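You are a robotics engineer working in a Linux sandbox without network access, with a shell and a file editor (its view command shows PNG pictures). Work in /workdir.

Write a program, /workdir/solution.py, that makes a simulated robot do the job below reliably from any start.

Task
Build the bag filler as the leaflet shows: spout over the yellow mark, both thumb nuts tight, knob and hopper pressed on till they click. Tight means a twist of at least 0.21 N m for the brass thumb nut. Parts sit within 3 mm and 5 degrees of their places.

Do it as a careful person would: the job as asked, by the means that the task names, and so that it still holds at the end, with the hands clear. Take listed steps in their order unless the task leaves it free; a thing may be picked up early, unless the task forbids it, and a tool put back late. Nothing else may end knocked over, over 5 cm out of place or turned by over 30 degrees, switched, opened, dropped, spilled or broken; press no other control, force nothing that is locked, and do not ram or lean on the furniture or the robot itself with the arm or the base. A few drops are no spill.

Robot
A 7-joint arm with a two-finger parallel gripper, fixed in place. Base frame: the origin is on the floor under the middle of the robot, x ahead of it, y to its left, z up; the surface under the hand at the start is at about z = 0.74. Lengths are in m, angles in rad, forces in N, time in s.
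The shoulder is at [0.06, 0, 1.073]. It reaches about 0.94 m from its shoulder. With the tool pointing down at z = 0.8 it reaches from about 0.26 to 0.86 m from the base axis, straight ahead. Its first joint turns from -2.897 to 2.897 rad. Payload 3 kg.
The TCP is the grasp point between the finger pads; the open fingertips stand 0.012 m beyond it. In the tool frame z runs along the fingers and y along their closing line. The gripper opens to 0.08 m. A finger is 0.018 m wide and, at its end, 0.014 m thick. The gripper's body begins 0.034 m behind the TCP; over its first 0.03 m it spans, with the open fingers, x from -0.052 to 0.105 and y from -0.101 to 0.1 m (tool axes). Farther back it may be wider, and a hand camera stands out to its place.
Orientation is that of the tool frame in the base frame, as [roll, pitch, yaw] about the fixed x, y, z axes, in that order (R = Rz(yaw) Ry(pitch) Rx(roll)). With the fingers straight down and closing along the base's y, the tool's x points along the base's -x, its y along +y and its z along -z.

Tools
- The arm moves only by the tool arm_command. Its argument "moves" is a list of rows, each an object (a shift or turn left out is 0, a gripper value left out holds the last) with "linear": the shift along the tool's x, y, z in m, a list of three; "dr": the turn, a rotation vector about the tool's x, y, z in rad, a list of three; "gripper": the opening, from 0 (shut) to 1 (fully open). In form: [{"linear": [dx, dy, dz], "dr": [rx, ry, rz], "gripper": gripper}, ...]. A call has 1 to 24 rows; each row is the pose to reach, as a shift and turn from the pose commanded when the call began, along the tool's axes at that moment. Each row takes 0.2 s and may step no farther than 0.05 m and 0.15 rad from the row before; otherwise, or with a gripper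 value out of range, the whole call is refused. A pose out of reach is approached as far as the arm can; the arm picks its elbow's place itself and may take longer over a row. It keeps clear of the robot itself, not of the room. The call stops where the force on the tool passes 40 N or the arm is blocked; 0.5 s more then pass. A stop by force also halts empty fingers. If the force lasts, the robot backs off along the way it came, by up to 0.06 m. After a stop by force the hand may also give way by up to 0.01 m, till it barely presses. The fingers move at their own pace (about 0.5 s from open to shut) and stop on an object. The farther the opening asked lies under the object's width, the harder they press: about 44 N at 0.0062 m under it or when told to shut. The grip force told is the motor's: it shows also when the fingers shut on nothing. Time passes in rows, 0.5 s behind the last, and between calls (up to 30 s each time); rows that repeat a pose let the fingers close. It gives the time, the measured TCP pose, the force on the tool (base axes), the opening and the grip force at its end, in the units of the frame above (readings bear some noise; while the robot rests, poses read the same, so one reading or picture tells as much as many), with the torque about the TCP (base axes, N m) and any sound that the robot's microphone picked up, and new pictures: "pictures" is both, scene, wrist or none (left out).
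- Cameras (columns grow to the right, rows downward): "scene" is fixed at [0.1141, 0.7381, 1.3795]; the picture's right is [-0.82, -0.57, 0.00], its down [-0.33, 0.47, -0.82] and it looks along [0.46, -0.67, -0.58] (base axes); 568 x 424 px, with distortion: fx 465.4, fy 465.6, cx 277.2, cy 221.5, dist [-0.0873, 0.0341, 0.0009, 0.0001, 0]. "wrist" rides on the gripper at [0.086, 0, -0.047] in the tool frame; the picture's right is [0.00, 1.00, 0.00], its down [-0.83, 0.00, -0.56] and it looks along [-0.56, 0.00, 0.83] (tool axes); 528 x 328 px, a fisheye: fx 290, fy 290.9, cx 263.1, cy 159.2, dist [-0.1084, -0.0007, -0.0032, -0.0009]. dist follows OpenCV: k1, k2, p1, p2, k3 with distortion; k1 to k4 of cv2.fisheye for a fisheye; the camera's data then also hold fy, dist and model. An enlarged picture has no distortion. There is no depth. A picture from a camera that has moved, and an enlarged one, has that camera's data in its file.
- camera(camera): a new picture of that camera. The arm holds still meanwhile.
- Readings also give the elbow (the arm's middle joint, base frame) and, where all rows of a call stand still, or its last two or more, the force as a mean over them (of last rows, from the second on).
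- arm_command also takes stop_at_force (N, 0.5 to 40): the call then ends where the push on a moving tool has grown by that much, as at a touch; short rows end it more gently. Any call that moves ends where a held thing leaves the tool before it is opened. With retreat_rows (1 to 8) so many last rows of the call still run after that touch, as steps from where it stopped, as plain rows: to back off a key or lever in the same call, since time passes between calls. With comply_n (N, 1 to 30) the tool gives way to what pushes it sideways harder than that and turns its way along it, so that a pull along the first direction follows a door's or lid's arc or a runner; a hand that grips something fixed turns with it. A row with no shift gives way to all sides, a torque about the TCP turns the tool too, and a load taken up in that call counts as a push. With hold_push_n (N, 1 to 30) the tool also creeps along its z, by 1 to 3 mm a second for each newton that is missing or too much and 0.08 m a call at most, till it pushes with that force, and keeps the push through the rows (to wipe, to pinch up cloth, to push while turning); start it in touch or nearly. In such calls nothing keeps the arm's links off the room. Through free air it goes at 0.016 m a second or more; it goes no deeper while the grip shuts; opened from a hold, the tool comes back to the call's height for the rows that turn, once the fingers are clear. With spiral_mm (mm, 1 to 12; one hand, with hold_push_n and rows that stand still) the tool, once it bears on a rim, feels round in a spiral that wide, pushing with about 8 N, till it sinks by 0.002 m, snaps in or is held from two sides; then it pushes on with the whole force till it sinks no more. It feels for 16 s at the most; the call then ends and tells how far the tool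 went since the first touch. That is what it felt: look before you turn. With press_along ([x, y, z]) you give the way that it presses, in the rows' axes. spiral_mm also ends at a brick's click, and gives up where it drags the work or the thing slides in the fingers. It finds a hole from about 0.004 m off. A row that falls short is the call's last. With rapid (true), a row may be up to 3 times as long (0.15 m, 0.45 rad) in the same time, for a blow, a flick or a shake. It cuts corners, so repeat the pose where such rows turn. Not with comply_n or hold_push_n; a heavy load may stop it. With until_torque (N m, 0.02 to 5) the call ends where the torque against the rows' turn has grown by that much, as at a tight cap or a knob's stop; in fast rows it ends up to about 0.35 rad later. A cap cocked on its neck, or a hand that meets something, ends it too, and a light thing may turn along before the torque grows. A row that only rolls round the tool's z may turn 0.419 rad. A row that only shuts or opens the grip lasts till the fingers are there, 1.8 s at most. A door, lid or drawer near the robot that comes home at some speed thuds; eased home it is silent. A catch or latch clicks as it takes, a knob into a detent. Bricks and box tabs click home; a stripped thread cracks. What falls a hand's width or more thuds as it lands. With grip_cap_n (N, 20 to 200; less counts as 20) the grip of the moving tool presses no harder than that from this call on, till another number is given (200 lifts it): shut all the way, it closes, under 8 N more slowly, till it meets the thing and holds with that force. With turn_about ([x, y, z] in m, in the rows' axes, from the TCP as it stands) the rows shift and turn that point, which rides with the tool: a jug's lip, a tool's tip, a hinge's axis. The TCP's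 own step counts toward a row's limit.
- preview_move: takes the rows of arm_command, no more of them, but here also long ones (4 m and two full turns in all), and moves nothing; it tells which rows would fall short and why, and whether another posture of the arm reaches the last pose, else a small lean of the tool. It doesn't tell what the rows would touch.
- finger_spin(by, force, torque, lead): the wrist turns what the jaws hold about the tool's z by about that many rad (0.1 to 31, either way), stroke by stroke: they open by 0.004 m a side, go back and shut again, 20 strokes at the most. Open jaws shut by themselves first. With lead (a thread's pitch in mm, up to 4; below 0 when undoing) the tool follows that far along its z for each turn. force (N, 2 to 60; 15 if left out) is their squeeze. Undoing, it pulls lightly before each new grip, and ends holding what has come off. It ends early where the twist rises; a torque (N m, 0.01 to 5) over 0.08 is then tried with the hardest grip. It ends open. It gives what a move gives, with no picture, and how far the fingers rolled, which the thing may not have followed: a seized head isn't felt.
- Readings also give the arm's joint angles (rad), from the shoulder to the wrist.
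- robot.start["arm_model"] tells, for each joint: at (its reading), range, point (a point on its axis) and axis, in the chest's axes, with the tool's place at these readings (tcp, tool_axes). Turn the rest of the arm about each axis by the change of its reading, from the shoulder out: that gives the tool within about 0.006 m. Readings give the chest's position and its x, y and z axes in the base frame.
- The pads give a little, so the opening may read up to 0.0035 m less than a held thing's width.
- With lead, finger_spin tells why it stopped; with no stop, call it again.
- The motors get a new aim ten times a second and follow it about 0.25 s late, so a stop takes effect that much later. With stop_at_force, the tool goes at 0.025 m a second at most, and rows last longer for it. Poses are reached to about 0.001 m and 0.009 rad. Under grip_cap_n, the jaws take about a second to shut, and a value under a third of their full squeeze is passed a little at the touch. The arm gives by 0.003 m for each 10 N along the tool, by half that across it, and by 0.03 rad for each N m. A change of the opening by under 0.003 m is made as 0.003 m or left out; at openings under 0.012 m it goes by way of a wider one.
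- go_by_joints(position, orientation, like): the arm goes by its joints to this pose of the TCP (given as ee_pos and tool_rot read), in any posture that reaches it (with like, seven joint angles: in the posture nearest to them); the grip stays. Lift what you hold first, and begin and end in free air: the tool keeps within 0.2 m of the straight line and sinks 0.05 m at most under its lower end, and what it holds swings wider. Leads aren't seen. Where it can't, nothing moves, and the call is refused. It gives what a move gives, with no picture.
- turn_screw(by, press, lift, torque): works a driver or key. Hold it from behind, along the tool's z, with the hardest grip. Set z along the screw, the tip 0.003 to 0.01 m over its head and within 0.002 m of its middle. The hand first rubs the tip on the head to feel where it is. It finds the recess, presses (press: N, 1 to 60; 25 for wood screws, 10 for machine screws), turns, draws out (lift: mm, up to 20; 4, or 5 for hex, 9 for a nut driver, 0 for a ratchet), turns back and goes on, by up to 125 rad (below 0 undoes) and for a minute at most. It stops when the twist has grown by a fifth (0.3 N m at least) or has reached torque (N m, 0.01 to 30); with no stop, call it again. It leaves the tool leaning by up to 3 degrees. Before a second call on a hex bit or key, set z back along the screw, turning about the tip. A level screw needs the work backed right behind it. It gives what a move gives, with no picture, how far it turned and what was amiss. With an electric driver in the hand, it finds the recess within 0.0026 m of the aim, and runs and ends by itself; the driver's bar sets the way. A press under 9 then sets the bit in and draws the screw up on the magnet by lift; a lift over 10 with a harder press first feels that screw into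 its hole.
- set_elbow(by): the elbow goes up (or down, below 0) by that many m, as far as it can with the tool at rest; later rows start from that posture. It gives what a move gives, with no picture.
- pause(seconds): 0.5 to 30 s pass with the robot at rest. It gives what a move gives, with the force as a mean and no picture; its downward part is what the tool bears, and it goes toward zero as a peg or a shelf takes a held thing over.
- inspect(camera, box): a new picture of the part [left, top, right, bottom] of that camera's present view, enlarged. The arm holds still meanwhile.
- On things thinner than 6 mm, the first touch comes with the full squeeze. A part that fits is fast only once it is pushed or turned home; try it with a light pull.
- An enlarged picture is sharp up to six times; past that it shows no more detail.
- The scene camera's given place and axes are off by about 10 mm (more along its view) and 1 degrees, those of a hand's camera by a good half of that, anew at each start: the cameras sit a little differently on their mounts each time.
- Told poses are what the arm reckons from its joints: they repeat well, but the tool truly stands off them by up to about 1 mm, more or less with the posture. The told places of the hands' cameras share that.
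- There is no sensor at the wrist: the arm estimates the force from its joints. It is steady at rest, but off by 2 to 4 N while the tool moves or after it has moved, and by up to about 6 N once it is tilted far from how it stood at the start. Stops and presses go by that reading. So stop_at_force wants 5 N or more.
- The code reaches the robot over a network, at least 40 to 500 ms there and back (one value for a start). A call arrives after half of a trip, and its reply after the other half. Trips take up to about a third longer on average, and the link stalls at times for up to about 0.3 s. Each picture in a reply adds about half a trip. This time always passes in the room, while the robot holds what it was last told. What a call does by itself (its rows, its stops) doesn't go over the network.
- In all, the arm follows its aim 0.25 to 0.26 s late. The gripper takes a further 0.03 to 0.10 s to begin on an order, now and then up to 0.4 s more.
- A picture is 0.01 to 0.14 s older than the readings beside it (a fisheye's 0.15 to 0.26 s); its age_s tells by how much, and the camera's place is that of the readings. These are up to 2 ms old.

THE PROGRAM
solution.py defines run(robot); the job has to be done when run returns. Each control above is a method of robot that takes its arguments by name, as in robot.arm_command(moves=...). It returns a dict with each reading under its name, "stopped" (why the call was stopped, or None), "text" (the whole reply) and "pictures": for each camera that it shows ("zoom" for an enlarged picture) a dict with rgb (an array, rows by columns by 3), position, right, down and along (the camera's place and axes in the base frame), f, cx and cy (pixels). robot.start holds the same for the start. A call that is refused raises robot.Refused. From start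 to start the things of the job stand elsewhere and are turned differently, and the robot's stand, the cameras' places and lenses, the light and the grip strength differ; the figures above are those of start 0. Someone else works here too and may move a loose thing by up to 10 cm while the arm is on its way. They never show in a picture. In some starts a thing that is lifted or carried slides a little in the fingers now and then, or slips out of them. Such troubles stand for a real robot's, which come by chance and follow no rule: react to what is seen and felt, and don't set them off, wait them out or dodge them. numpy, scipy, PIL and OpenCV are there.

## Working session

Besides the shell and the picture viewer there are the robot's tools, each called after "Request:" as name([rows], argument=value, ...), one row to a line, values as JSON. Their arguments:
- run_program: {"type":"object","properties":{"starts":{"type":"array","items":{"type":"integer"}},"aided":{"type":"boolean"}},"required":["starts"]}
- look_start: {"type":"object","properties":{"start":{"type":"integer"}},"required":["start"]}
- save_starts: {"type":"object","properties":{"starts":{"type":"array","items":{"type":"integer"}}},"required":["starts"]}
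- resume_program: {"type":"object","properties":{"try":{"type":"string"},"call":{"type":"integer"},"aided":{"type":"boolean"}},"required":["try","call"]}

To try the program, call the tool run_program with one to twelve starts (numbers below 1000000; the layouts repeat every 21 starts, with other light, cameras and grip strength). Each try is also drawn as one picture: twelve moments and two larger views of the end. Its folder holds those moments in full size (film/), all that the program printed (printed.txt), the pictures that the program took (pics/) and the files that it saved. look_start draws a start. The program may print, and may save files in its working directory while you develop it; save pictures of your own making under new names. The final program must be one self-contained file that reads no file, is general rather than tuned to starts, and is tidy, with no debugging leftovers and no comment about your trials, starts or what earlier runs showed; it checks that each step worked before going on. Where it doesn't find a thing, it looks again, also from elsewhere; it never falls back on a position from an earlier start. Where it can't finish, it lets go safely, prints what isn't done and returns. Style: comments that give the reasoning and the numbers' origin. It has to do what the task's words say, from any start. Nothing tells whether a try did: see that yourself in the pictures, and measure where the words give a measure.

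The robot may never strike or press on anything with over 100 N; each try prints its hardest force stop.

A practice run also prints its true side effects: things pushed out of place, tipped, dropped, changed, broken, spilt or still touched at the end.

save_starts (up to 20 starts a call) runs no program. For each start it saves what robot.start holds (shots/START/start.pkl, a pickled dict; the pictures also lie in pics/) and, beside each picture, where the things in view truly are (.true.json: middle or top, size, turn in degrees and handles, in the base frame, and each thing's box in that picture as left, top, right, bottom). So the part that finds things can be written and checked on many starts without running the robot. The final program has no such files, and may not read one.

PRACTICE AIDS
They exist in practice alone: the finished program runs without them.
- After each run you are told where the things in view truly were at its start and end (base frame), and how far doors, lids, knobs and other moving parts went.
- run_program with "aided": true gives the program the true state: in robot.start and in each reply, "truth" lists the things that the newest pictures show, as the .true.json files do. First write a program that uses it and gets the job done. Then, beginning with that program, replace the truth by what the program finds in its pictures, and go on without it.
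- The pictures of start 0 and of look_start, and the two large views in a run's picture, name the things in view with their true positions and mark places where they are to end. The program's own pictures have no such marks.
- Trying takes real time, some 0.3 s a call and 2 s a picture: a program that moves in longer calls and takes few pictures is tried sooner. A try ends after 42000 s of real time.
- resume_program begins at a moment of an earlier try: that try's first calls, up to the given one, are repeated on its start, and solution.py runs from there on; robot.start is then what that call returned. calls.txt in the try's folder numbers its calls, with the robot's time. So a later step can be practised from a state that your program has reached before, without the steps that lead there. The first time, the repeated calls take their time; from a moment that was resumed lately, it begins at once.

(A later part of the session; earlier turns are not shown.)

```bash
cd /workdir && cat src/40_arm.py src/50_plan.py
```

```text
# ---------------------------------------------------------------------------------------------
# The arm
# ---------------------------------------------------------------------------------------------

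# Link lengths, as they follow from the joint axes in robot.start["arm_model"].
SHOULDER = np.array([0.06, 0, 1.073])
UPPER_ARM, FOREARM, WRIST_OFFSET, HAND_LENGTH = 0.3266, 0.3928, 0.088, 0.207
FOREARM_BEND = 0.211       # joint 5's axis dips this much under the line from elbow to wrist
FULL_STRETCH = 0.714       # shoulder to wrist, with the elbow still a little bent
EASY_STRETCH = 0.695       # on the way, where the elbow may not be at its best place
LAST_JOINT = (-0.785, 2.862)   # middle and half width of joint 7's range
FULL_OPENING = 80 * MM
GUARD = 8                  # N that end a guarded move; the reading is off by up to 4 N on the way

Posture = namedtuple("Posture", "stretch joint6 joint7 links")


def posture(tool):
    """About how the arm stands, its elbow up; links are the middles of balls round the wrist."""
    along = tool[:3, 2]
    hub = tool[:3, 3] - HAND_LENGTH * along
    outward = unit((hub - SHOULDER) * [1, 1, 0])
    offset = unit(outward - (outward @ along) * along)
    wrist = hub - WRIST_OFFSET * offset
    stretch = np.linalg.norm(wrist - SHOULDER)
    cosine = (FOREARM ** 2 + stretch ** 2 - UPPER_ARM ** 2) / (2 * FOREARM * stretch)
    rise = np.arcsin((wrist - SHOULDER)[2] / stretch) - np.arccos(min(cosine, 1)) - FOREARM_BEND
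    forearm = outward * np.cos(rise) + [0, 0, np.sin(rise)]
    left = np.cross(offset, along)
    joint7 = np.arctan2(tool[:3, 1] @ offset, -tool[:3, 0] @ offset)
    # The forearm joins the wrist from the left, where it stands out by 0.13 m.
    links = [hub, wrist - 0.01 * left, wrist + 0.035 * left, wrist + 0.08 * left, wrist + 0.06 * left - 0.1 * forearm]
    return Posture(stretch, np.arctan2(forearm @ offset, forearm @ along),
                   LAST_JOINT[0] + wrap(joint7 - LAST_JOINT[0]), np.array(links))


def reachable(tool, stretch=FULL_STRETCH):
    """The margins on the joints' ranges leave room for the arm's own choice of elbow."""
    arm = posture(tool)
    return (0.24 < arm.stretch < stretch and -0.3 < arm.joint6 < 2.8
            and abs(arm.joint7 - LAST_JOINT[0]) < LAST_JOINT[1] - 0.2)


def azimuth(position):
    return np.arctan2(position[1], position[0] - SHOULDER[0])


def around(radius, angle, z, pitch=0.0, twist=0.0):
    """A hand pose by its distance and azimuth from the shoulder."""
    return hand_pose((SHOULDER[0] + radius * np.cos(angle), radius * np.sin(angle), z), angle - twist, pitch)


def drawn_in(tool, stretch=EASY_STRETCH):
    """The pose, moved towards the shoulder if the arm would be overstretched."""
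    while posture(tool).stretch > stretch:
        tool = shift(*-2 * MM * unit((tool[:3, 3] - SHOULDER) * [1, 1, 0])) @ tool
    return tool


def swing(start, end, height):
    """The level way between two hand poses: round the shoulder, turning as joint 7 allows."""
    def polar(tool):
        angle = azimuth(tool[:3, 3])
        joint7 = posture(tool).joint7
        twist = joint7 + wrap(angle - yaw_of(tool) - joint7)
        return np.array([np.linalg.norm(tool[:2, 3] - SHOULDER[:2]), angle, twist, pitch_of(tool)])

    a, b = polar(start), polar(end)
    length = np.hypot(b[0] - a[0], max(a[0], b[0]) * (b[1] - a[1]))
    count = int(max(length / 0.04, np.hypot(b[1] - b[2] - a[1] + a[2], b[3] - a[3]) / 0.13)) + 2
    return [around(radius, angle, height, pitch, twist) for radius, angle, twist, pitch in np.linspace(a, b, count)]


def finger_boxes(opening):
    """The finger on the +y side, tip and root, as (low, high) in the tool's frame."""
    return np.array([[(-9, 0, -6), (9, 16, 12)], [(-11, 0, -34), (11, 28, -6)]]) * MM + [0, opening / 2, 0]


# The gripper's body; the narrow camera and the box opposite it; the flange with its handle.
BODY_BOXES = np.array([[(-32, -101, -160), (32, 101, -34)], [(-52, -22, -160), (105, 22, -34)],
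                       [(-65, -101, -200), (65, 101, -100)]]) * MM
LINK_RADIUS = 0.056


def box_corners(boxes):
    """Corners of the boxes and of their mirror images across the closing line's middle."""
    corners = np.array([c for low, high in boxes for c in itertools.product(*zip(low, high))])
    return np.vstack([corners, corners * [1, -1, 1]])


def gap(tool, boxes, points):
    """Least distance from the points to the boxes and their mirror images; below 0 inside."""
    if not len(points):
        return np.inf
    local = carry(inv(tool), points)
    local[:, 1] = np.abs(local[:, 1])
    beyond = np.maximum(boxes[:, None, 0] - local, local - boxes[:, None, 1])
    return (np.linalg.norm(np.maximum(beyond, 0), axis=-1) + np.minimum(beyond.max(-1), 0)).min()


def body_gap(tool, points):
    """Room round the gripper's body, the camera and the wrist, the table included."""
    links = posture(tool).links
    return min(gap(tool, BODY_BOXES, points), carry(tool, box_corners(BODY_BOXES))[:, 2].min() - TABLE,
               np.linalg.norm(points - links[:, None], axis=-1).min(initial=np.inf) - LINK_RADIUS,
               links[:, 2].min() - TABLE - LINK_RADIUS)


class Arm:
    """Moves, grips and takes pictures. `pose` is measured; `aim` is what rows are relative to."""

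    def __init__(self, robot):
        self.robot = robot
        self.clicked = False
        self.note(robot.start)
        self.aim = self.pose
        self.lens = View(robot.start["pictures"]["wrist"])
        self.told_mount = inv(self.pose) @ self.lens.told
        self.mount_error = np.eye(4)

    @property
    def mount(self):
        return self.told_mount @ self.mount_error

    def note(self, reply):
        self.reply = reply
        self.pose = pose(reply["ee_pos"], Rotation.from_euler("xyz", reply["tool_rot"]).as_matrix())
        self.width = reply["width"]
        heard = reply["text"].partition("heard:")[2].partition("\n")[0]
        self.clicked |= "snap" in heard or "click" in heard

    def follow(self, poses, rest=0, **options):
        """Runs through the poses, then stands still for some rows. False if the arm stopped early."""
        poses = poses + poses[-1:] * rest
        for first in range(0, len(poses), 21):
            batch = poses[first:first + 21]
            rows = [as_six(inv(self.aim) @ target).tolist() for target in batch]
            self.note(self.robot.arm_command(moves=[{"linear": row[:3], "dr": row[3:]} for row in rows], **options))
            if self.reply["stopped"] or "out of reach" in self.reply["text"]:
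                self.aim = self.pose
                return False
            self.aim = batch[-1]
        return True

    def move(self, target, step=0.045, rest=0, **options):
        return self.follow(line(self.aim, target, step), rest, **options)

    def probe(self, target, step):
        """A move that ends at a touch. The reading also jumps in free air, so a stop is tried twice."""
        return any(self.move(target, step, rest=1, stop_at_force=GUARD) for _ in range(2))

    def spiral(self):
        """From a touch on a rim, feels round for the hole and sinks into it."""
        down = (self.pose[:3, :3].T @ [0, 0, -1]).tolist()
        self.note(self.robot.arm_command(moves=[{}] * 3, hold_push_n=GUARD, spiral_mm=4, press_along=down))
        self.aim = self.pose

    def roll(self, angle, step, opening=None, **options):
        """Sets the opening, then turns about the tool's z along the rods' thread. False if stopped."""
        angles = np.linspace(0, angle, int(abs(angle) / step) + 2)
        rows = [{"linear": [0, 0, THREAD_PITCH * a / (2 * np.pi)], "dr": [0, 0, a]} for a in angles.tolist()]
        if opening is not None:
            rows[0]["gripper"] = opening / FULL_OPENING
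        self.note(self.robot.arm_command(moves=rows, **options))
        self.aim = self.pose if self.reply["stopped"] else self.aim @ pose(rows[-1]["linear"]) @ turn(z=angle)
        return not self.reply["stopped"]

    def settle(self, target):
        """In free air: takes out what the joints' friction left over, about 0.5 mm and 4 mrad."""
        for _ in range(3):
            error = as_six(inv(self.pose) @ target)
            if np.linalg.norm(error[:3]) < 0.35 * MM and np.linalg.norm(error[3:]) < 0.003:
                break
            self.aim = self.pose
            self.move(target, rest=1)
        self.aim = target

    def fingers(self, opening, **options):
        row = {"gripper": float(np.clip(opening / FULL_OPENING, 0, 1))}
        self.note(self.robot.arm_command(moves=[row] * 2, **options))

    def view_from(self, tool, view=None):
        """The view as the calibrated camera has it at this tool pose, the fingers masked out."""
        if view is None:
            view = self.lens
            view.told = tool @ self.told_mount
        view.pose = view.told @ self.mount_error
        view.usable[:] = 1
        boxes = finger_boxes(self.width) + np.array([[-2], [2]]) * MM
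        for corners in box_corners(boxes).reshape(-1, 8, 3):
            cv2.fillConvexPoly(view.usable, view.hull(carry(inv(self.mount), corners)), 0)
        return view

    def box_round(self, points):
        """The part of the picture with these points. Enlarged past four times, edges only get softer."""
        pixels = np.clip(self.view_from(self.pose).project(points), 0, self.lens.size)
        half = np.maximum((pixels.max(0) - pixels.min(0)) / 2, 66)
        middle = np.clip((pixels.max(0) + pixels.min(0)) / 2, half, self.lens.size - half)
        return np.r_[middle - half, middle + half].astype(int).tolist()

    def picture(self, box):
        view = View(self.robot.inspect(camera="wrist", box=box)["pictures"]["zoom"])
        return self.view_from(self.pose, view)

# ---------------------------------------------------------------------------------------------
# Choosing a grasp that suits both ends of a move
# ---------------------------------------------------------------------------------------------

# Width between the pads, and the places for the TCP in the part's frame (mm), the best first.
# The fingertips reach 12 mm farther. Parts that go on beside a rod's tip are gripped high, so
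# that the palm stays over the tip; the hopper is wider than the jaws and is pinched by its wall.
Grip = namedtuple("Grip", "width spots")
GRIPS = {
    "long sleeve": Grip(20, [(0, 0, 93)]),
    "short sleeve": Grip(20, [(0, 0, 27), (0, 0, 22)]),
    "bed": Grip(56, [(x, 0, 13.5) for x in (0, -20, 20, -35, 35, -50, 50, -65, 65)]),
    "top plate": Grip(52, [(x, 0, 13.5) for x in (0, -20, 20, -35, 35, -50, 50, -65, 65)]),
    "spout": Grip(41, [(0, 0, 42)]),
    "slide": Grip(44, [(-8, 0, 27), (-30, 0, 27)]),
    "nut": Grip(29.5, [(0, 0, 17)]),
    "knob": Grip(27, [(0, 0, 23)]),
    "hopper": Grip(3, [(0, 43.5, 73), (0, -43.5, 73)]),
    "lid": Grip(24, [(0, 0, 27)]),
}
LEAST_ROOM = 2.5 * MM      # twice the error of a measured place
AMPLE_ROOM = 15 * MM
PLAY = 5 * MM              # between each pad and the part on the way down

Plan = namedtuple("Plan", "cost pick opening grasp place drop")


def symmetries(kind):
    """The turns of a part that leave it as it is."""
    count = {"bed": 1, "slide": 1, "top plate": 2}.get(kind, 24)
    return [turn(z=angle) for angle in np.arange(count) * 2 * np.pi / count]


def grasps(kind):
    """Tool poses in the part's frame, each with how awkward it is, the plainest first."""
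    found = [(abs(pitch) / 20 + 0.15 * rank, hand_pose(np.array(spot) * MM, yaw, np.radians(pitch)))
             for rank, spot in enumerate(GRIPS[kind].spots)
             for yaw in ((0, np.pi) if kind in PLATES else (0,))
             for pitch in range(-75, 76, 5)]
    return sorted(found, key=lambda pair: pair[0])


def strain(tool, opening, obstacles):
    """How tight a hand pose is: 0 with ample room all round. Also the room that it lacks."""
    body, fingers = body_gap(tool, obstacles), gap(tool, finger_boxes(opening), obstacles)
    arm = posture(tool)
    cost = (2 * max(0, 1 - body / AMPLE_ROOM) ** 2 + max(0, 1 - fingers / (AMPLE_ROOM / 2)) ** 2
            + 0.02 * (arm.joint7 - LAST_JOINT[0]) ** 2 + max(0, arm.stretch - 0.68) * 10)
    return cost, LEAST_ROOM - min(body, fingers)


def best_pick(part, grasp, obstacles):
    options, own = [], part.points()
    ends = [np.eye(4), shift(z=part.shape.height) @ turn(y=np.pi)] if "sleeve" in part.kind else [np.eye(4)]
    for same in (end @ spin for end in ends for spin in symmetries(part.kind)):
        tool = part.pose @ same @ grasp
        if abs(tool[2, 1]) > 0.05 or tool[2, 2] > -0.6:
            continue
        # A leaning fingertip's corner reaches lower, so it grips that much higher.
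        tips = carry(tool, box_corners(finger_boxes(0)))[:, 2].min()
        raised = max(0, own[:, 2].min() + 1.5 * MM - tips)
        tool = lifted(tool, raised)
        if raised > 7 * MM or not reachable(tool) or gap(tool, BODY_BOXES, own) < LEAST_ROOM:
            continue
        for play in (PLAY, PLAY / 2):
            opening = GRIPS[part.kind].width * MM + 2 * play
            cost, lack = strain(tool, opening, obstacles)
            if lack <= 0:
                options.append((cost + (play < PLAY), tool, opening, inv(part.pose @ same) @ tool))
                break
    return min(options, key=lambda option: option[0], default=None)


def best_place(kind, grasp, goal, obstacles, most_drop):
    """Where the hand finds no room at the seat, it lets go higher and the part slides home."""
    options = []
    for same in symmetries(kind):
        tool, drop = goal @ same @ grasp, 0.0
        while drop <= most_drop and reachable(lifted(tool, drop)):
            cost, lack = strain(lifted(tool, drop), GRIPS[kind].width * MM + PLAY, obstacles)
            if lack <= 0:
                options.append((cost + drop / 0.02, tool, drop))
                break
            drop += lack + 0.5 * MM
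    return min(options, key=lambda option: option[0], default=None)


def plan_move(part, goal, at_part, at_goal, most_drop=0.0):
    """The easiest way to take the part to the goal in one grasp, or None."""
    best, best_awkward = None, 0.0
    for awkward, grasp in grasps(part.kind):
        if best and awkward >= min(best.cost, best_awkward + 0.8):
            break
        pick = best_pick(part, grasp, at_part)
        place = pick and best_place(part.kind, pick[3], goal, at_goal, most_drop)
        if place and not (best and best.cost <= awkward + pick[0] + place[0]):
            best, best_awkward = Plan(awkward + pick[0] + place[0], *pick[1:], *place[1:]), awkward
    return best


# The leaflet's steps (heights in mm). A part meets its host `entry` above its seat there, and may
# be let go as much as `most_drop` above it. Screwing or pressing then takes it `sink` deeper.
Step = namedtuple("Step", "kind host seat entry most_drop sink")
STEPS = [Step(kind, host, shift(x, y, z * MM), *np.array(heights) * MM) for kind, host, x, y, z, *heights in (
    ("long sleeve", "base", -ROD_X, 0, 14, 160, 50, 0),
    ("long sleeve", "base", ROD_X, 0, 14, 160, 50, 0),
    ("bed", "base", 0, 0, 109, 65, 26, 0),
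    ("spout", "bed", MARK_X, 0, -30.5, 40, 26, 0),
    ("short sleeve", "base", -ROD_X, 0, 119, 55, 20, 0),
    ("short sleeve", "base", ROD_X, 0, 119, 55, 20, 0),
    ("slide", "bed", 0, 0, 10, 6, 2, 0),
    ("top plate", "base", 0, 0, 146, 28, 0, 0),
    ("nut", "base", -ROD_X, 0, 163, 11, 3, 7),
    ("nut", "base", ROD_X, 0, 163, 11, 3, 7),
    ("knob", "slide", *PIN, 20, 12, 3, 2),
    ("hopper", "top plate", 0, 0, 2.5, 7.5, 0, 1.5),
    ("lid", "hopper", 0, 0, 71.5, 6, 0, 0))]
```

```bash
cd /workdir && cat src/20_vision.py src/30_survey.py
```

```text
# ---------------------------------------------------------------------------------------------
# Pictures, and fitting a shape to their edges
# ---------------------------------------------------------------------------------------------

class View:
    """A picture with its lens and the pose of its camera (x right, y down, z along)."""

    DIRECTIONS = 12   # edge directions told apart by the coarse search

    def __init__(self, picture):
        self.rgb = np.asarray(picture["rgb"], np.uint8)
        self.size = np.array(self.rgb.shape[1::-1])
        self.focal = np.array([picture["f"], picture.get("fy", picture["f"])])
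        self.centre = np.array([picture["cx"], picture["cy"]])
        self.fisheye = picture.get("model") == "fisheye"   # enlarged pictures have no distortion
        self.dist = np.asarray(picture.get("dist", ()), float)
        axes = np.column_stack([picture["right"], picture["down"], picture["along"]])
        self.told = pose(picture["position"], Rotation.from_matrix(axes).as_matrix())
        self.pose = self.told
        self.usable = np.ones(self.rgb.shape[:2], np.uint8)   # 0 where the hand is in the way
        self._slopes = self._planes = None

    def pixels(self, local):
        """Where points given in the camera's frame show."""
        flat = local[..., :2] / np.maximum(local[..., 2:], 1e-4)
        if self.fisheye:
            radius = np.linalg.norm(flat, axis=-1, keepdims=True) + 1e-9
            angle = np.arctan(radius)
            flat = flat / radius * angle * np.polyval([*self.dist[::-1], 1], np.minimum(angle, 1.3) ** 2)
        return flat * self.focal + self.centre

    def project(self, points):
        return self.pixels(carry(inv(self.pose), points))

    def shows(self, pixels, border=3):
        inside = np.all((pixels >= border) & (pixels <= self.size - 1 - border), axis=-1)
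        column, row = np.moveaxis(np.clip(pixels, 0, self.size - 1).astype(int), -1, 0)
        return inside & (self.usable[row, column] > 0)

    def hull(self, local):
        """The outline, in pixels, of points given in the camera's frame."""
        return cv2.convexHull(np.clip(self.pixels(local), -4000, 4000).astype(np.int32))

    def cropped(self, points):
        """The part of the view round these points."""
        pixels = self.project(points)
        low = np.clip(pixels.min(0) - 12, 0, self.size - 24).astype(int)
        high = np.clip(pixels.max(0) + 12, low + 24, self.size).astype(int)
        part = copy.copy(self)
        part.rgb, part.usable = (image[low[1]:high[1], low[0]:high[0]] for image in (self.rgb, self.usable))
        part.size, part.centre = high - low, self.centre - low
        return part

    def slopes(self):
        """Gradients of lightness and of two colour differences, as shares of the local lightness.

        Colour counts extra: bare metal mirrors the wood's lightness, and shadows have no colour.
        """
        if self._slopes is None:
            red, green, blue = np.moveaxis(self.rgb.astype(np.float32), -1, 0)
            light = (red + green + blue) / 3
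            local = cv2.GaussianBlur(light, (0, 0), 8) + 20
            layers = [cv2.GaussianBlur(layer, (0, 0), blur)
                      for layer, blur in ((light, 1.0), (red - green, 1.4), (green - blue, 1.4))]
            self._slopes = [np.dstack([cv2.Sobel(layer, cv2.CV_32F, *axis) / (8 * local) for layer in layers])
                            for axis in ((1, 0), (0, 1))]
        return self._slopes

    def planes(self):
        """For each direction, how surely (0 to 1) an edge with that normal runs through each pixel."""
        if self._planes is None:
            gx, gy = self.slopes()
            total = (gx * gx + gy * gy).sum(-1) + 1e-12
            strength = np.sqrt(total)
            sure = strength / (strength + FAINT_EDGE) * (strength > FAINT_EDGE / 3) * self.usable
            self._planes = []
            for angle in np.arange(self.DIRECTIONS) * np.pi / self.DIRECTIONS:
                share = ((gx * np.cos(angle) + gy * np.sin(angle)) ** 2).sum(-1) / total
                self._planes.append((sure * share ** 4).astype(np.float32))
        return self._planes


FAINT_EDGE = 0.02   # change of lightness per pixel at a faint edge; wood grain stays under half of it
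SOME_SUPPORT = 0.55   # share of its edges that a thing has to show; true fits have 0.75 to 0.95


def sample(image, pixels):
    pixels = np.asarray(pixels, np.float32)
    grid = pixels if pixels.ndim == 3 else pixels[None]
    values = cv2.remap(image, grid[..., 0], grid[..., 1], cv2.INTER_LINEAR, borderMode=cv2.BORDER_REPLICATE)
    return values if pixels.ndim == 3 else values[0]


def outline(view, shape, place, others=()):
    """The shape's edge points that the view sees, and the edges' normals in the picture."""
    points, directions = shape.edges((inv(place) @ view.pose)[:3, 3])
    pixels = view.project(carry(place, points))
    along = unit(view.project(carry(place, points + directions * 1e-4)) - pixels)
    seen = view.shows(pixels)
    for other in others:
        seen[seen] = ~other.shape.hides(carry(inv(other.pose) @ place, points[seen]),
                                        (inv(other.pose) @ view.pose)[:3, 3])
    return points[seen], np.c_[-along[:, 1], along[:, 0]][seen]


def search(views, shape, guess, spread, others, frame):
    """The pose within +-spread (shifts and turns in the frame's axes) that meets most edges.

    The range is halved again and again; cells are rated on edges widened by the cell's size in
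    pixels, so the right cell never rates low, and only the best few hundred are kept.
    """
    tracks = []
    for view in views:
        points, normals = outline(view, shape, guess, others)
        if len(points):
            every = len(points) // 120 + 1
            bins = np.rint(np.arctan2(normals[:, 1], normals[:, 0]) / np.pi * View.DIRECTIONS).astype(int)
            tracks.append((view, points[::every], bins[::every] % View.DIRECTIONS))
    if not tracks:
        return guess

    def pixels(view, points, cells):
        local = inv(view.pose) @ frame @ nudge(cells) @ inv(frame) @ guess
        return view.pixels(points @ local[:, :3, :3].transpose(0, 2, 1) + local[:, None, :3, 3])

    probes = np.vstack([np.zeros(6), np.eye(6) * 1e-4])
    gain = np.max([np.abs(p[1:] - p[0]).max(2).mean(1) / 1e-4 for p in (pixels(v, q, probes) for v, q, _ in tracks)], 0)

    def rate(cells, slack):
        total = np.zeros(len(cells))
        for view, points, bins in tracks:
            kernel = np.ones((2 * int(slack) + 1,) * 2, np.uint8)
            planes = np.array([cv2.dilate(plane, kernel) for plane in view.planes()])
            at = np.clip(np.rint(pixels(view, points, cells)), 0, view.size - 1).astype(int)
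            total += planes[bins, at[..., 1], at[..., 0]].sum(1)
        return total

    cells, half = np.zeros((1, 6)), np.array(spread, float)
    while (half * gain).max() > 0.8:
        if len(cells) >= 3000:
            cells = cells[np.argsort(-rate(cells, np.linalg.norm(half * gain) + 0.5))[:400]]
        axis = np.argmax(half * gain)
        half[axis] /= 2
        step = np.eye(6)[axis] * half[axis]
        cells = np.vstack([cells - step, cells + step])
    return frame @ nudge(cells[np.argmax(rate(cells, 1))]) @ inv(frame) @ guess


def nearest_edges(view, pixels, normals, reach):
    """Offset along each normal to the strongest near edge, and how sure that edge is (0 to 1)."""
    offsets = np.arange(-reach - 0.5, reach + 0.51, 0.5)
    line = pixels[:, None] + offsets[:, None] * normals[:, None]
    along = np.c_[normals[:, 1], -normals[:, 0]][:, None]
    gx, gy = (sum(sample(g, line + side * along) for side in (-1.5, 0, 1.5)) / 3 for g in view.slopes())
    strength = np.linalg.norm(gx * normals[:, None, :1] + gy * normals[:, None, 1:], axis=-1)
    whole = np.sqrt((gx * gx + gy * gy).sum(-1))
    before, here, after = strength[:, :-2], strength[:, 1:-1], strength[:, 2:]
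    peaks = here * (here >= before) * (here > after) * (here > 0.85 * whole[:, 1:-1])
    best = np.argmax(peaks * np.exp(-(offsets[1:-1] / reach) ** 2), axis=1)
    rows = np.arange(len(best))
    a, b, c = before[rows, best], here[rows, best], after[rows, best]
    fine = np.clip((a - c) / (2 * np.minimum(a - 2 * b + c, -1e-9)), -0.5, 0.5)
    return offsets[1:-1][best] + 0.5 * fine, np.clip(peaks[rows, best] / FAINT_EDGE * 2 - 0.6, 0, 1)


def refine(views, shape, start, guess, sigma, others, frame):
    """Least-squares fit to the nearest edges, held to the guess within sigma.

    Returns the pose and its support: the share of the shape's visible edges that were found.
    """
    sigma = np.maximum(np.array(sigma, float), 1e-7)
    local = inv(frame) @ guess
    state = as_six(inv(frame) @ start @ inv(local))
    support = 0.0
    for reach in (5, 4, 3, 2.5, 2):
        probes = frame @ nudge(state + np.vstack([np.zeros(6), np.eye(6) * 1e-5])) @ local
        place = probes[0]
        slopes, errors, sure = [], [], []
        for view in views:
            points, normals = outline(view, shape, place, others)
            if len(points):
                pixels = np.array([view.project(carry(probe, points)) for probe in probes])
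                offset, found = nearest_edges(view, pixels[0], normals, reach)
                slopes.append(((pixels[1:] - pixels[0]) * normals).sum(-1).T / 1e-5)
                errors.append(offset)
                sure.append(found)
        if sum(map(len, errors)) < 12:
            return place, 0.0
        slopes, errors, sure = np.vstack(slopes), np.concatenate(errors), np.concatenate(sure)
        step = np.zeros(6)
        for _ in range(4):
            # Neighbouring edge points err alike, so each counts as if it were 2 pixels uncertain.
            weight = sure / (1 + ((errors - slopes @ step) / (0.4 * reach)) ** 2) / 2 ** 2
            step = np.linalg.solve(slopes.T * weight @ slopes + np.diag(sigma ** -2.0),
                                   slopes.T * weight @ errors - state / sigma ** 2)
        state = state + step
        support = float(np.mean(sure * (np.abs(errors - slopes @ step) < 1.6)))
    return frame @ nudge(state) @ local, support


def fit(views, shape, guess, spread, sigma=None, others=(), frame=None):
    frame = guess if frame is None else frame
    margin = np.linalg.norm(spread[:3]) + np.linalg.norm(spread[3:]) * np.linalg.norm(shape.high - shape.low)
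    views = [view.cropped(carry(guess, shape.grown(margin))) for view in views]
    start = search(views, shape, guess, spread, others, frame)
    return refine(views, shape, start, guess, spread if sigma is None else sigma, others, frame)


def spans(x=0.0, y=0.0, z=0.0, roll=0.0, pitch=0.0, yaw=0.0):
    """Ranges for a fit, from mm and degrees."""
    return np.r_[np.array([x, y, z]) * MM, np.radians([roll, pitch, yaw])]


def calibrate(views, base):
    """The true camera pose relative to the told one, and the base's pose, from views of the mark.

    The mark is first fitted in each view alone. Its corners then tie the views together.
    """
    mark = SHAPES["mark"]
    corners = mark.corners[::2]
    sightings = []
    for view in views:
        found, support = fit([view], mark, base @ MARK_ON_BASE, spans(25, 25, 16, yaw=5), spans(25, 25, 16, 3, 3, 5))
        if support > 0.6:
            sightings.append((view, view.project(carry(found, corners))))
    if len(sightings) < 0.7 * len(views):
        return None

    def solution(x):
        return nudge(x[:6]), base @ level(x[6], x[7], 0, x[8])

    def errors(x):
        mount, place = solution(x)
        # Told poses scatter by about 0.2 mm, so errors are taken in that unit at the mark.
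        misses = []
        for view, seen in sightings:
            local = carry(inv(view.told @ mount) @ place @ MARK_ON_BASE, corners)
            misses.append((view.pixels(local) - seen) * local[:, 2:] / view.focal / (0.2 * MM))
        return np.r_[np.ravel(misses), x[:3] / (5 * MM), x[3:6] / 0.015]

    result = least_squares(errors, np.zeros(9), loss="soft_l1", f_scale=2, x_scale=0.01)
    return solution(result.x) if np.median(np.abs(result.fun)) < 4 else None


# ---------------------------------------------------------------------------------------------
# The survey: finding things in a set of pictures from above
# ---------------------------------------------------------------------------------------------

# Colours as logarithms of red/green, blue/green and green, less those of the table's wood, which
# takes out the light's tint and strength; then how far each may stray.
GREY, GREEN = ((-0.1, 0.2, 0.15), (0.1, 0.09, 0.35)), ((-0.8, -0.13, -0.1), (0.25, 0.2, 0.5))
YELLOW = ((0.1, -0.85, 0), (0.15, 0.3, 0.6))

# A part's colour, the height (mm) of its most telling level cut, and the bore in that cut.
# Parts are sought in this order, the large ones first.
Look = namedtuple("Look", "colour spread cut bore")
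LOOKS = {
    "table": Look((0, 0, 0), (0.08, 0.1, 0.4), 0, 0),
    "mark": Look(*YELLOW, 0, 0),
    "bed": Look((-0.09, 0.19, 0.5), (0.1, 0.1, 0.25), 9.5, 0),
    "top plate": Look((-0.15, 0.28, -0.45), (0.1, 0.11, 0.25), 9.5, 0),
    "slide": Look(*GREEN, 19, 0),
    "hopper": Look((-0.07, 0.16, 0.1), (0.1, 0.08, 0.3), 77.5, 0),
    "lid": Look(*GREEN, 9.5, 0),
    "spout": Look(*GREY, 39.4, 16),
    "nut": Look(*YELLOW, 15.5, 4),
    "knob": Look((0.95, 0.1, -0.8), (0.3, 0.25, 0.5), 21, 0),
    "long sleeve": Look(*GREY, 94.5, 4.5),
    "short sleeve": Look((-0.1, 0.2, -1.0), (0.2, 0.22, 0.35), 26.5, 0),
}
PLATES = ("bed", "top plate", "slide")
PEG_BOARD = 8 * MM


def log_colour(rgb):
    red, green, blue = np.moveaxis(np.log(rgb + np.float32(4)), -1, 0)
    return np.stack([red - green, blue - green, green], -1)


def wood_colour(views):
    """The median of all wood-like pixels: yellowish, unlike floor, walls and parts."""
    colours = np.vstack([log_colour(view.rgb[::6, ::6]).reshape(-1, 3) for view in views])
    return np.median(colours[(np.abs(colours[:, 0] - 0.09) < 0.13) & (np.abs(colours[:, 1] + 0.3) < 0.17)], axis=0)


def likeness(colours, kind, wood):
    """For each pixel, how much it looks like the part, from 0 to 1."""
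    look = LOOKS[kind]
    off = (colours - np.float32(wood + look.colour)) / np.float32(look.spread)
    return np.exp(-0.5 * (off ** 2).sum(-1))


def doubled(gx, gy):
    """Gradients with their angles doubled, so that an edge counts the same from both sides."""
    return np.dstack([gx * gx - gy * gy, 2 * gx * gy])


class Survey:
    """Lays the views over each other on level planes: only what lies in a plane coincides there."""

    CELL = 2 * MM

    def __init__(self, views):
        self.views = views
        self.wood = wood_colour(views)
        reach = np.vstack([self.footprint(view, TABLE) for view in views]).clip([-0.2, -1.05], 1.1)
        self.origin = reach.min(0)
        self.size = (np.ptp(reach, axis=0) / self.CELL).astype(int)
        # Bare table has nothing but wood within 30 mm; parts are sought within the outline of it.
        wood = cv2.blur(self.evidence(self.images("table"), TABLE)[0], (5, 5)) > 0.4
        bare = np.argwhere(ndimage.distance_transform_edt(np.pad(wood, 1))[1:-1, 1:-1] * self.CELL > 30 * MM)[:, ::-1]
        self.bare = self.origin + bare[::5] * self.CELL
        inside = cv2.fillConvexPoly(np.zeros(wood.shape, np.uint8), cv2.convexHull(bare.astype(np.int32)), 1)
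        self.on_table = ndimage.distance_transform_edt(inside == 0) * self.CELL < 70 * MM

    @staticmethod
    def footprint(view, z):
        """The view's corners on a plane, cut off where the sight gets too flat to be of use."""
        corners = (np.array([[0, 0], [1, 0], [1, 1], [0, 1]]) * view.size - view.centre) / view.focal
        rays = np.c_[corners, np.ones(4)] @ view.pose[:3, :3].T
        return view.pose[:2, 3] + rays[:, :2] * (view.pose[2, 3] - z) / np.maximum(-rays[:, 2:], 0.55)

    def layers(self, images, z):
        """For each view: a window of the grid, its image laid on the plane there, and where it sees."""
        for view, image in zip(self.views, images):
            cells = (self.footprint(view, z) - self.origin) / self.CELL
            low, high = (np.clip(c, 0, self.size).astype(int) for c in (cells.min(0), cells.max(0)))
            if np.all(high > low):
                corner = self.origin + low * self.CELL
                plane = np.array([[self.CELL, 0, corner[0]], [0, self.CELL, corner[1]], [0, 0, z], [0, 0, 1]])
                lens = np.array([[view.focal[0], 0, view.centre[0]], [0, view.focal[1], view.centre[1]], [0, 0, 1]])
                laid, seen = (cv2.warpPerspective(source, lens @ (inv(view.pose) @ plane)[:3], tuple(high - low),
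                                                  flags=cv2.WARP_INVERSE_MAP | mode, borderMode=border)
                              for source, mode, border in ((image, cv2.INTER_LINEAR, cv2.BORDER_REPLICATE),
                                                           (view.usable, cv2.INTER_NEAREST, cv2.BORDER_CONSTANT)))
                yield np.s_[low[1]:high[1], low[0]:high[0]], laid, seen.astype(np.float32)

    def evidence(self, images, z):
        """The mean likeness on a plane, and the mean direction of its edges."""
        total = np.zeros((*self.size[::-1], 4), np.float32)
        for window, laid, seen in self.layers(images, z):
            edges = sum(doubled(*(cv2.Sobel(laid[..., k], cv2.CV_32F, *axis) / 8 for axis in ((1, 0), (0, 1))))
                        for k in (1, 2))
            edges /= np.hypot(edges[..., :1], edges[..., 1:]) + 0.03 ** 2
            total[window] += np.dstack([laid[..., 0], edges, np.ones_like(seen)]) * seen[..., None]
        return np.moveaxis(total[..., :3] / (total[..., 3:] + 0.2), -1, 0)

    def images(self, kind, blanked=()):
        """For each view, the likeness to a part and the two layers that edges are taken from."""
        for view in self.views:
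            colours = cv2.GaussianBlur(log_colour(view.rgb), (0, 0), 1)
            alike = likeness(colours, kind, self.wood)
            for thing in blanked:
                if view.shows(view.project(thing.points())).any():
                    cv2.fillConvexPoly(alike, view.hull(carry(inv(view.pose), thing.points())), 0)
            yield np.dstack([alike, colours[..., 1:]])

    def candidates(self, kind, rests, count, blanked=()):
        """The likeliest poses of a part that rests in one of these ways, each with its score."""
        shape, look = SHAPES[kind], LOOKS[kind]
        half = int(np.linalg.norm(shape.high - shape.low) / 2 / self.CELL) + 8
        grid = np.dstack(np.meshgrid(*[np.arange(-half, half + 1) * self.CELL] * 2))
        best, which = np.full(self.size[::-1], -1, np.float32), np.zeros(self.size[::-1], int)
        placed = []
        for rest in rests:
            upright = rest[2, 2] > 0.9
            z = carry(rest, [0, 0, look.cut * MM] if upright else shape.middle)[2]
            colour, *edges = self.evidence(self.images(kind, blanked), z)
            is_round = abs(rest[2, 2]) > 0.9 and kind not in PLATES + ("mark",)
            for yaw in [0] if is_round else np.radians(np.arange(0, 360, 6 if upright else 15)):
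                place = turn(z=yaw) @ rest
                local = carry(inv(place), np.dstack([grid, np.full(grid.shape[:2], z)]))
                inside = shape.holds(local, 0.2 * MM)
                grown = ndimage.distance_transform_edt(~inside)
                around = (grown > 1.2) & (grown < 4)
                inside &= np.hypot(local[..., 0], local[..., 1]) >= look.bore * MM * upright
                score = cv2.filter2D(colour, -1, inside / inside.sum() - 0.6 * around / around.sum())
                if is_round or not upright:
                    rim = doubled(*np.gradient(ndimage.gaussian_filter(inside * 1.0, 0.7))[::-1])
                    rim /= np.hypot(rim[..., 0], rim[..., 1]).sum()
                    score = 0.6 * (score + sum(cv2.filter2D(edges[k], -1, rim[..., k]) for k in (0, 1)))
                which[score > best] = len(placed)
                best = np.maximum(best, score)
                placed.append(place)
        found = []
        best[~self.on_table] = -1
        for _ in range(count):
            row, column = np.unravel_index(np.argmax(best), best.shape)
            found.append((shift(*self.origin + np.array([column, row]) * self.CELL) @ placed[which[row, column]],
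                          float(best[row, column])))
            cv2.circle(best, (int(column), int(row)), int(0.8 * (shape.high - shape.low)[1] / self.CELL), -1, -1)
        return found

    def best_views(self, point, count):
        """The views that look down on the point most steeply."""
        views = [view for view in self.views if view.shows(view.project(point), 12)]
        return sorted(views, key=lambda view: unit(point - view.pose[:3, 3])[2])[:count]

    def surfaces(self):
        """Points on all that has edges or print, found where the views agree best along each sight."""
        images = []
        for view in self.views:
            light = log_colour(view.rgb)
            light = light[..., 2] - 0.5 * light[..., 1]
            images.append(cv2.GaussianBlur(light, (0, 0), 1.5) - cv2.GaussianBlur(light, (0, 0), 5))
        heights = TABLE + np.arange(-4, 280, 4) * MM
        sights, best, depth = [], [], []
        for view in self.views:
            pixels = np.dstack(np.meshgrid(*(np.arange(2, n, 4) for n in view.size)))
            rays = np.dstack([(pixels - view.centre) / view.focal, np.ones(pixels.shape[:2])]) @ view.pose[:3, :3].T
            sights.append(rays / np.minimum(rays[..., 2:], -0.01))
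            best.append(np.where(view.shows(pixels), 0.0, np.inf))
            depth.append(np.zeros(pixels.shape[:2]))
        for z in heights:
            sums, squares, count = np.zeros((3, *self.size[::-1]), np.float32)
            for window, laid, seen in self.layers(images, z):
                sums[window] += laid * seen
                squares[window] += laid * laid * seen
                count[window] += seen
            # The mean correlation of all pairs of views; the 0.006 is about the pictures' grain.
            shared, whole = (cv2.blur(a, (5, 5)) for a in (sums * sums - squares, (count - 1) * (squares + count * 0.006 ** 2)))
            agreement = shared / (whole + 1e-9) * (1 - 0.5 / np.maximum(count, 1))
            # Wood grain along the camera's way agrees at any height, so the table gets a head start.
            agreement += 0.25 * (abs(z - TABLE) < 5 * MM) * (agreement > 0.4)
            for view, sight, top, found in zip(self.views, sights, best, depth):
                cells = (view.pose[:2, 3] + sight[..., :2] * (z - view.pose[2, 3]) - self.origin) / self.CELL
                value = sample(agreement, cells)
                found[value > top] = z
                np.maximum(top, value, out=top)
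        clouds = [(view.pose[:3, 3] + sight * (found - view.pose[2, 3])[..., None])[(top > 0.6) & (found > 0)]
                  for view, sight, top, found in zip(self.views, sights, best, depth)]
        points = np.vstack(clouds)
        witnesses = sum(np.isfinite(cKDTree(cloud).query(points, distance_upper_bound=4 * MM)[0]) for cloud in clouds if len(cloud))
        return points[witnesses >= 3]


def clutter_of(points, things):
    """The points above the table that are on none of the known things, one per 5 mm cube."""
    points = points[points[:, 2] > TABLE + 6 * MM]
    points = points[np.unique(np.rint(points / (5 * MM)), axis=0, return_index=True)[1]]
    known = cKDTree(np.vstack([thing.points() for thing in things]))
    points = points[known.query(points)[0] > 15 * MM]
    return points[cKDTree(points).query(points, 6)[0][:, -1] < 10 * MM]


def rests(kind, lying):
    """The ways that a part can rest: on the table, or on a plate or board about 10 mm thick."""
    shape = SHAPES[kind]
    if lying:
        return [shift(z=TABLE + shape.high[0]) @ turn(y=np.pi / 2) @ shift(*-shape.middle)]
    return [shift(z=TABLE + height) for height in ((0,) if kind in PLATES else (0, 10 * MM))]


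def grounded(part, others):
    """The pose, set on what the part must rest on: the views tell its height only to 2 mm."""
    foot = part.points()[:, 2].min()
    plumb = np.c_[np.tile(part.middle()[:2], (60, 1)), TABLE + (np.arange(60) + 0.5) * 0.5 * MM]
    tops = [plumb[other.shape.holds(carry(inv(other.pose), plumb)), 2].max(initial=0) + 0.25 * MM for other in others]
    grounds = [top for top in tops if abs(top - foot) < 5 * MM] or [TABLE, TABLE + PEG_BOARD]
    return lifted(part.pose, min(np.array(grounds) - foot, key=abs))


def overlaps(thing, others):
    core = 0.7 * thing.points() + 0.3 * thing.middle()
    return any(other.shape.holds(carry(inv(other.pose), core)).mean() > 0.2 for other in others)


def find_base(survey, built):
    """The base by its yellow mark, which fits both ways round; None if it isn't seen.

    Only one view is used, since views disagree by some 10 mm before the camera is calibrated.
    """
    tries = [(None, SOME_SUPPORT)]
    for mark, _ in survey.candidates("mark", [shift(z=TABLE + BASE_TOP)], 3):
        for view, flip in itertools.product(survey.best_views(mark[:3, 3], 2), (0, np.pi)):
            guess = mark @ turn(z=flip) @ inv(MARK_ON_BASE)
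            others = [Thing(thing.kind, guess @ inv(built[0].pose) @ thing.pose) for thing in built[1:]]
            tries.append(fit([view], SHAPES["base"], guess, spans(12, 12, yaw=8), spans(12, 12, 6, 1, 1, 8), others))
    place = max(tries, key=lambda pair: pair[1])[0]
    return place if place is None else level(*place[:2, 3], TABLE, yaw_of(place))


def find_parts(survey, kind, count, known, doubted):
    """Up to so many parts of a kind. Places where a closer look found none rank lower.

    Colour score and edge support add up to 1.3 or more for true parts, mostly less for others.
    """
    shape = SHAPES[kind]
    found = []
    for lying in (False,) if kind in PLATES + ("lid",) else (False, True):
        for place, score in survey.candidates(kind, rests(kind, lying), count + (10 if lying else 4), known * lying):
            for guess in (place, place @ turn(z=np.pi)) if kind == "bed" else (place,):
                part = Thing(kind, guess)
                views = survey.best_views(carry(guess, shape.middle * [1, 1, 2]), 4)
                turns = 6 if kind in PLATES else 15 if lying else 0
                others = [thing for thing in known if apart(thing.pose, guess) < 0.25]
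                part.pose, support = fit(views, shape, guess, spans(6, 6, 7, yaw=turns), others=others,
                                         frame=shift(*part.middle()))
                part.pose = grounded(part, others)
                doubt = sum(other.kind == kind and apart(other.pose, part.pose) < 15 * MM for other in doubted)
                if support > SOME_SUPPORT:
                    found.append((score + support - 0.4 * doubt, part))
                DBG.append((kind, lying, part, score, support))  # DEV
        parts, ranks = [], []
        for rank, part in sorted(found, key=lambda pair: -pair[0]):
            if len(parts) < count and rank > 0.8 and not overlaps(part, known + parts):
                parts.append(part)
                ranks.append(rank)
        if len(parts) == count and min(ranks) > 1.3:
            break
    return parts
```

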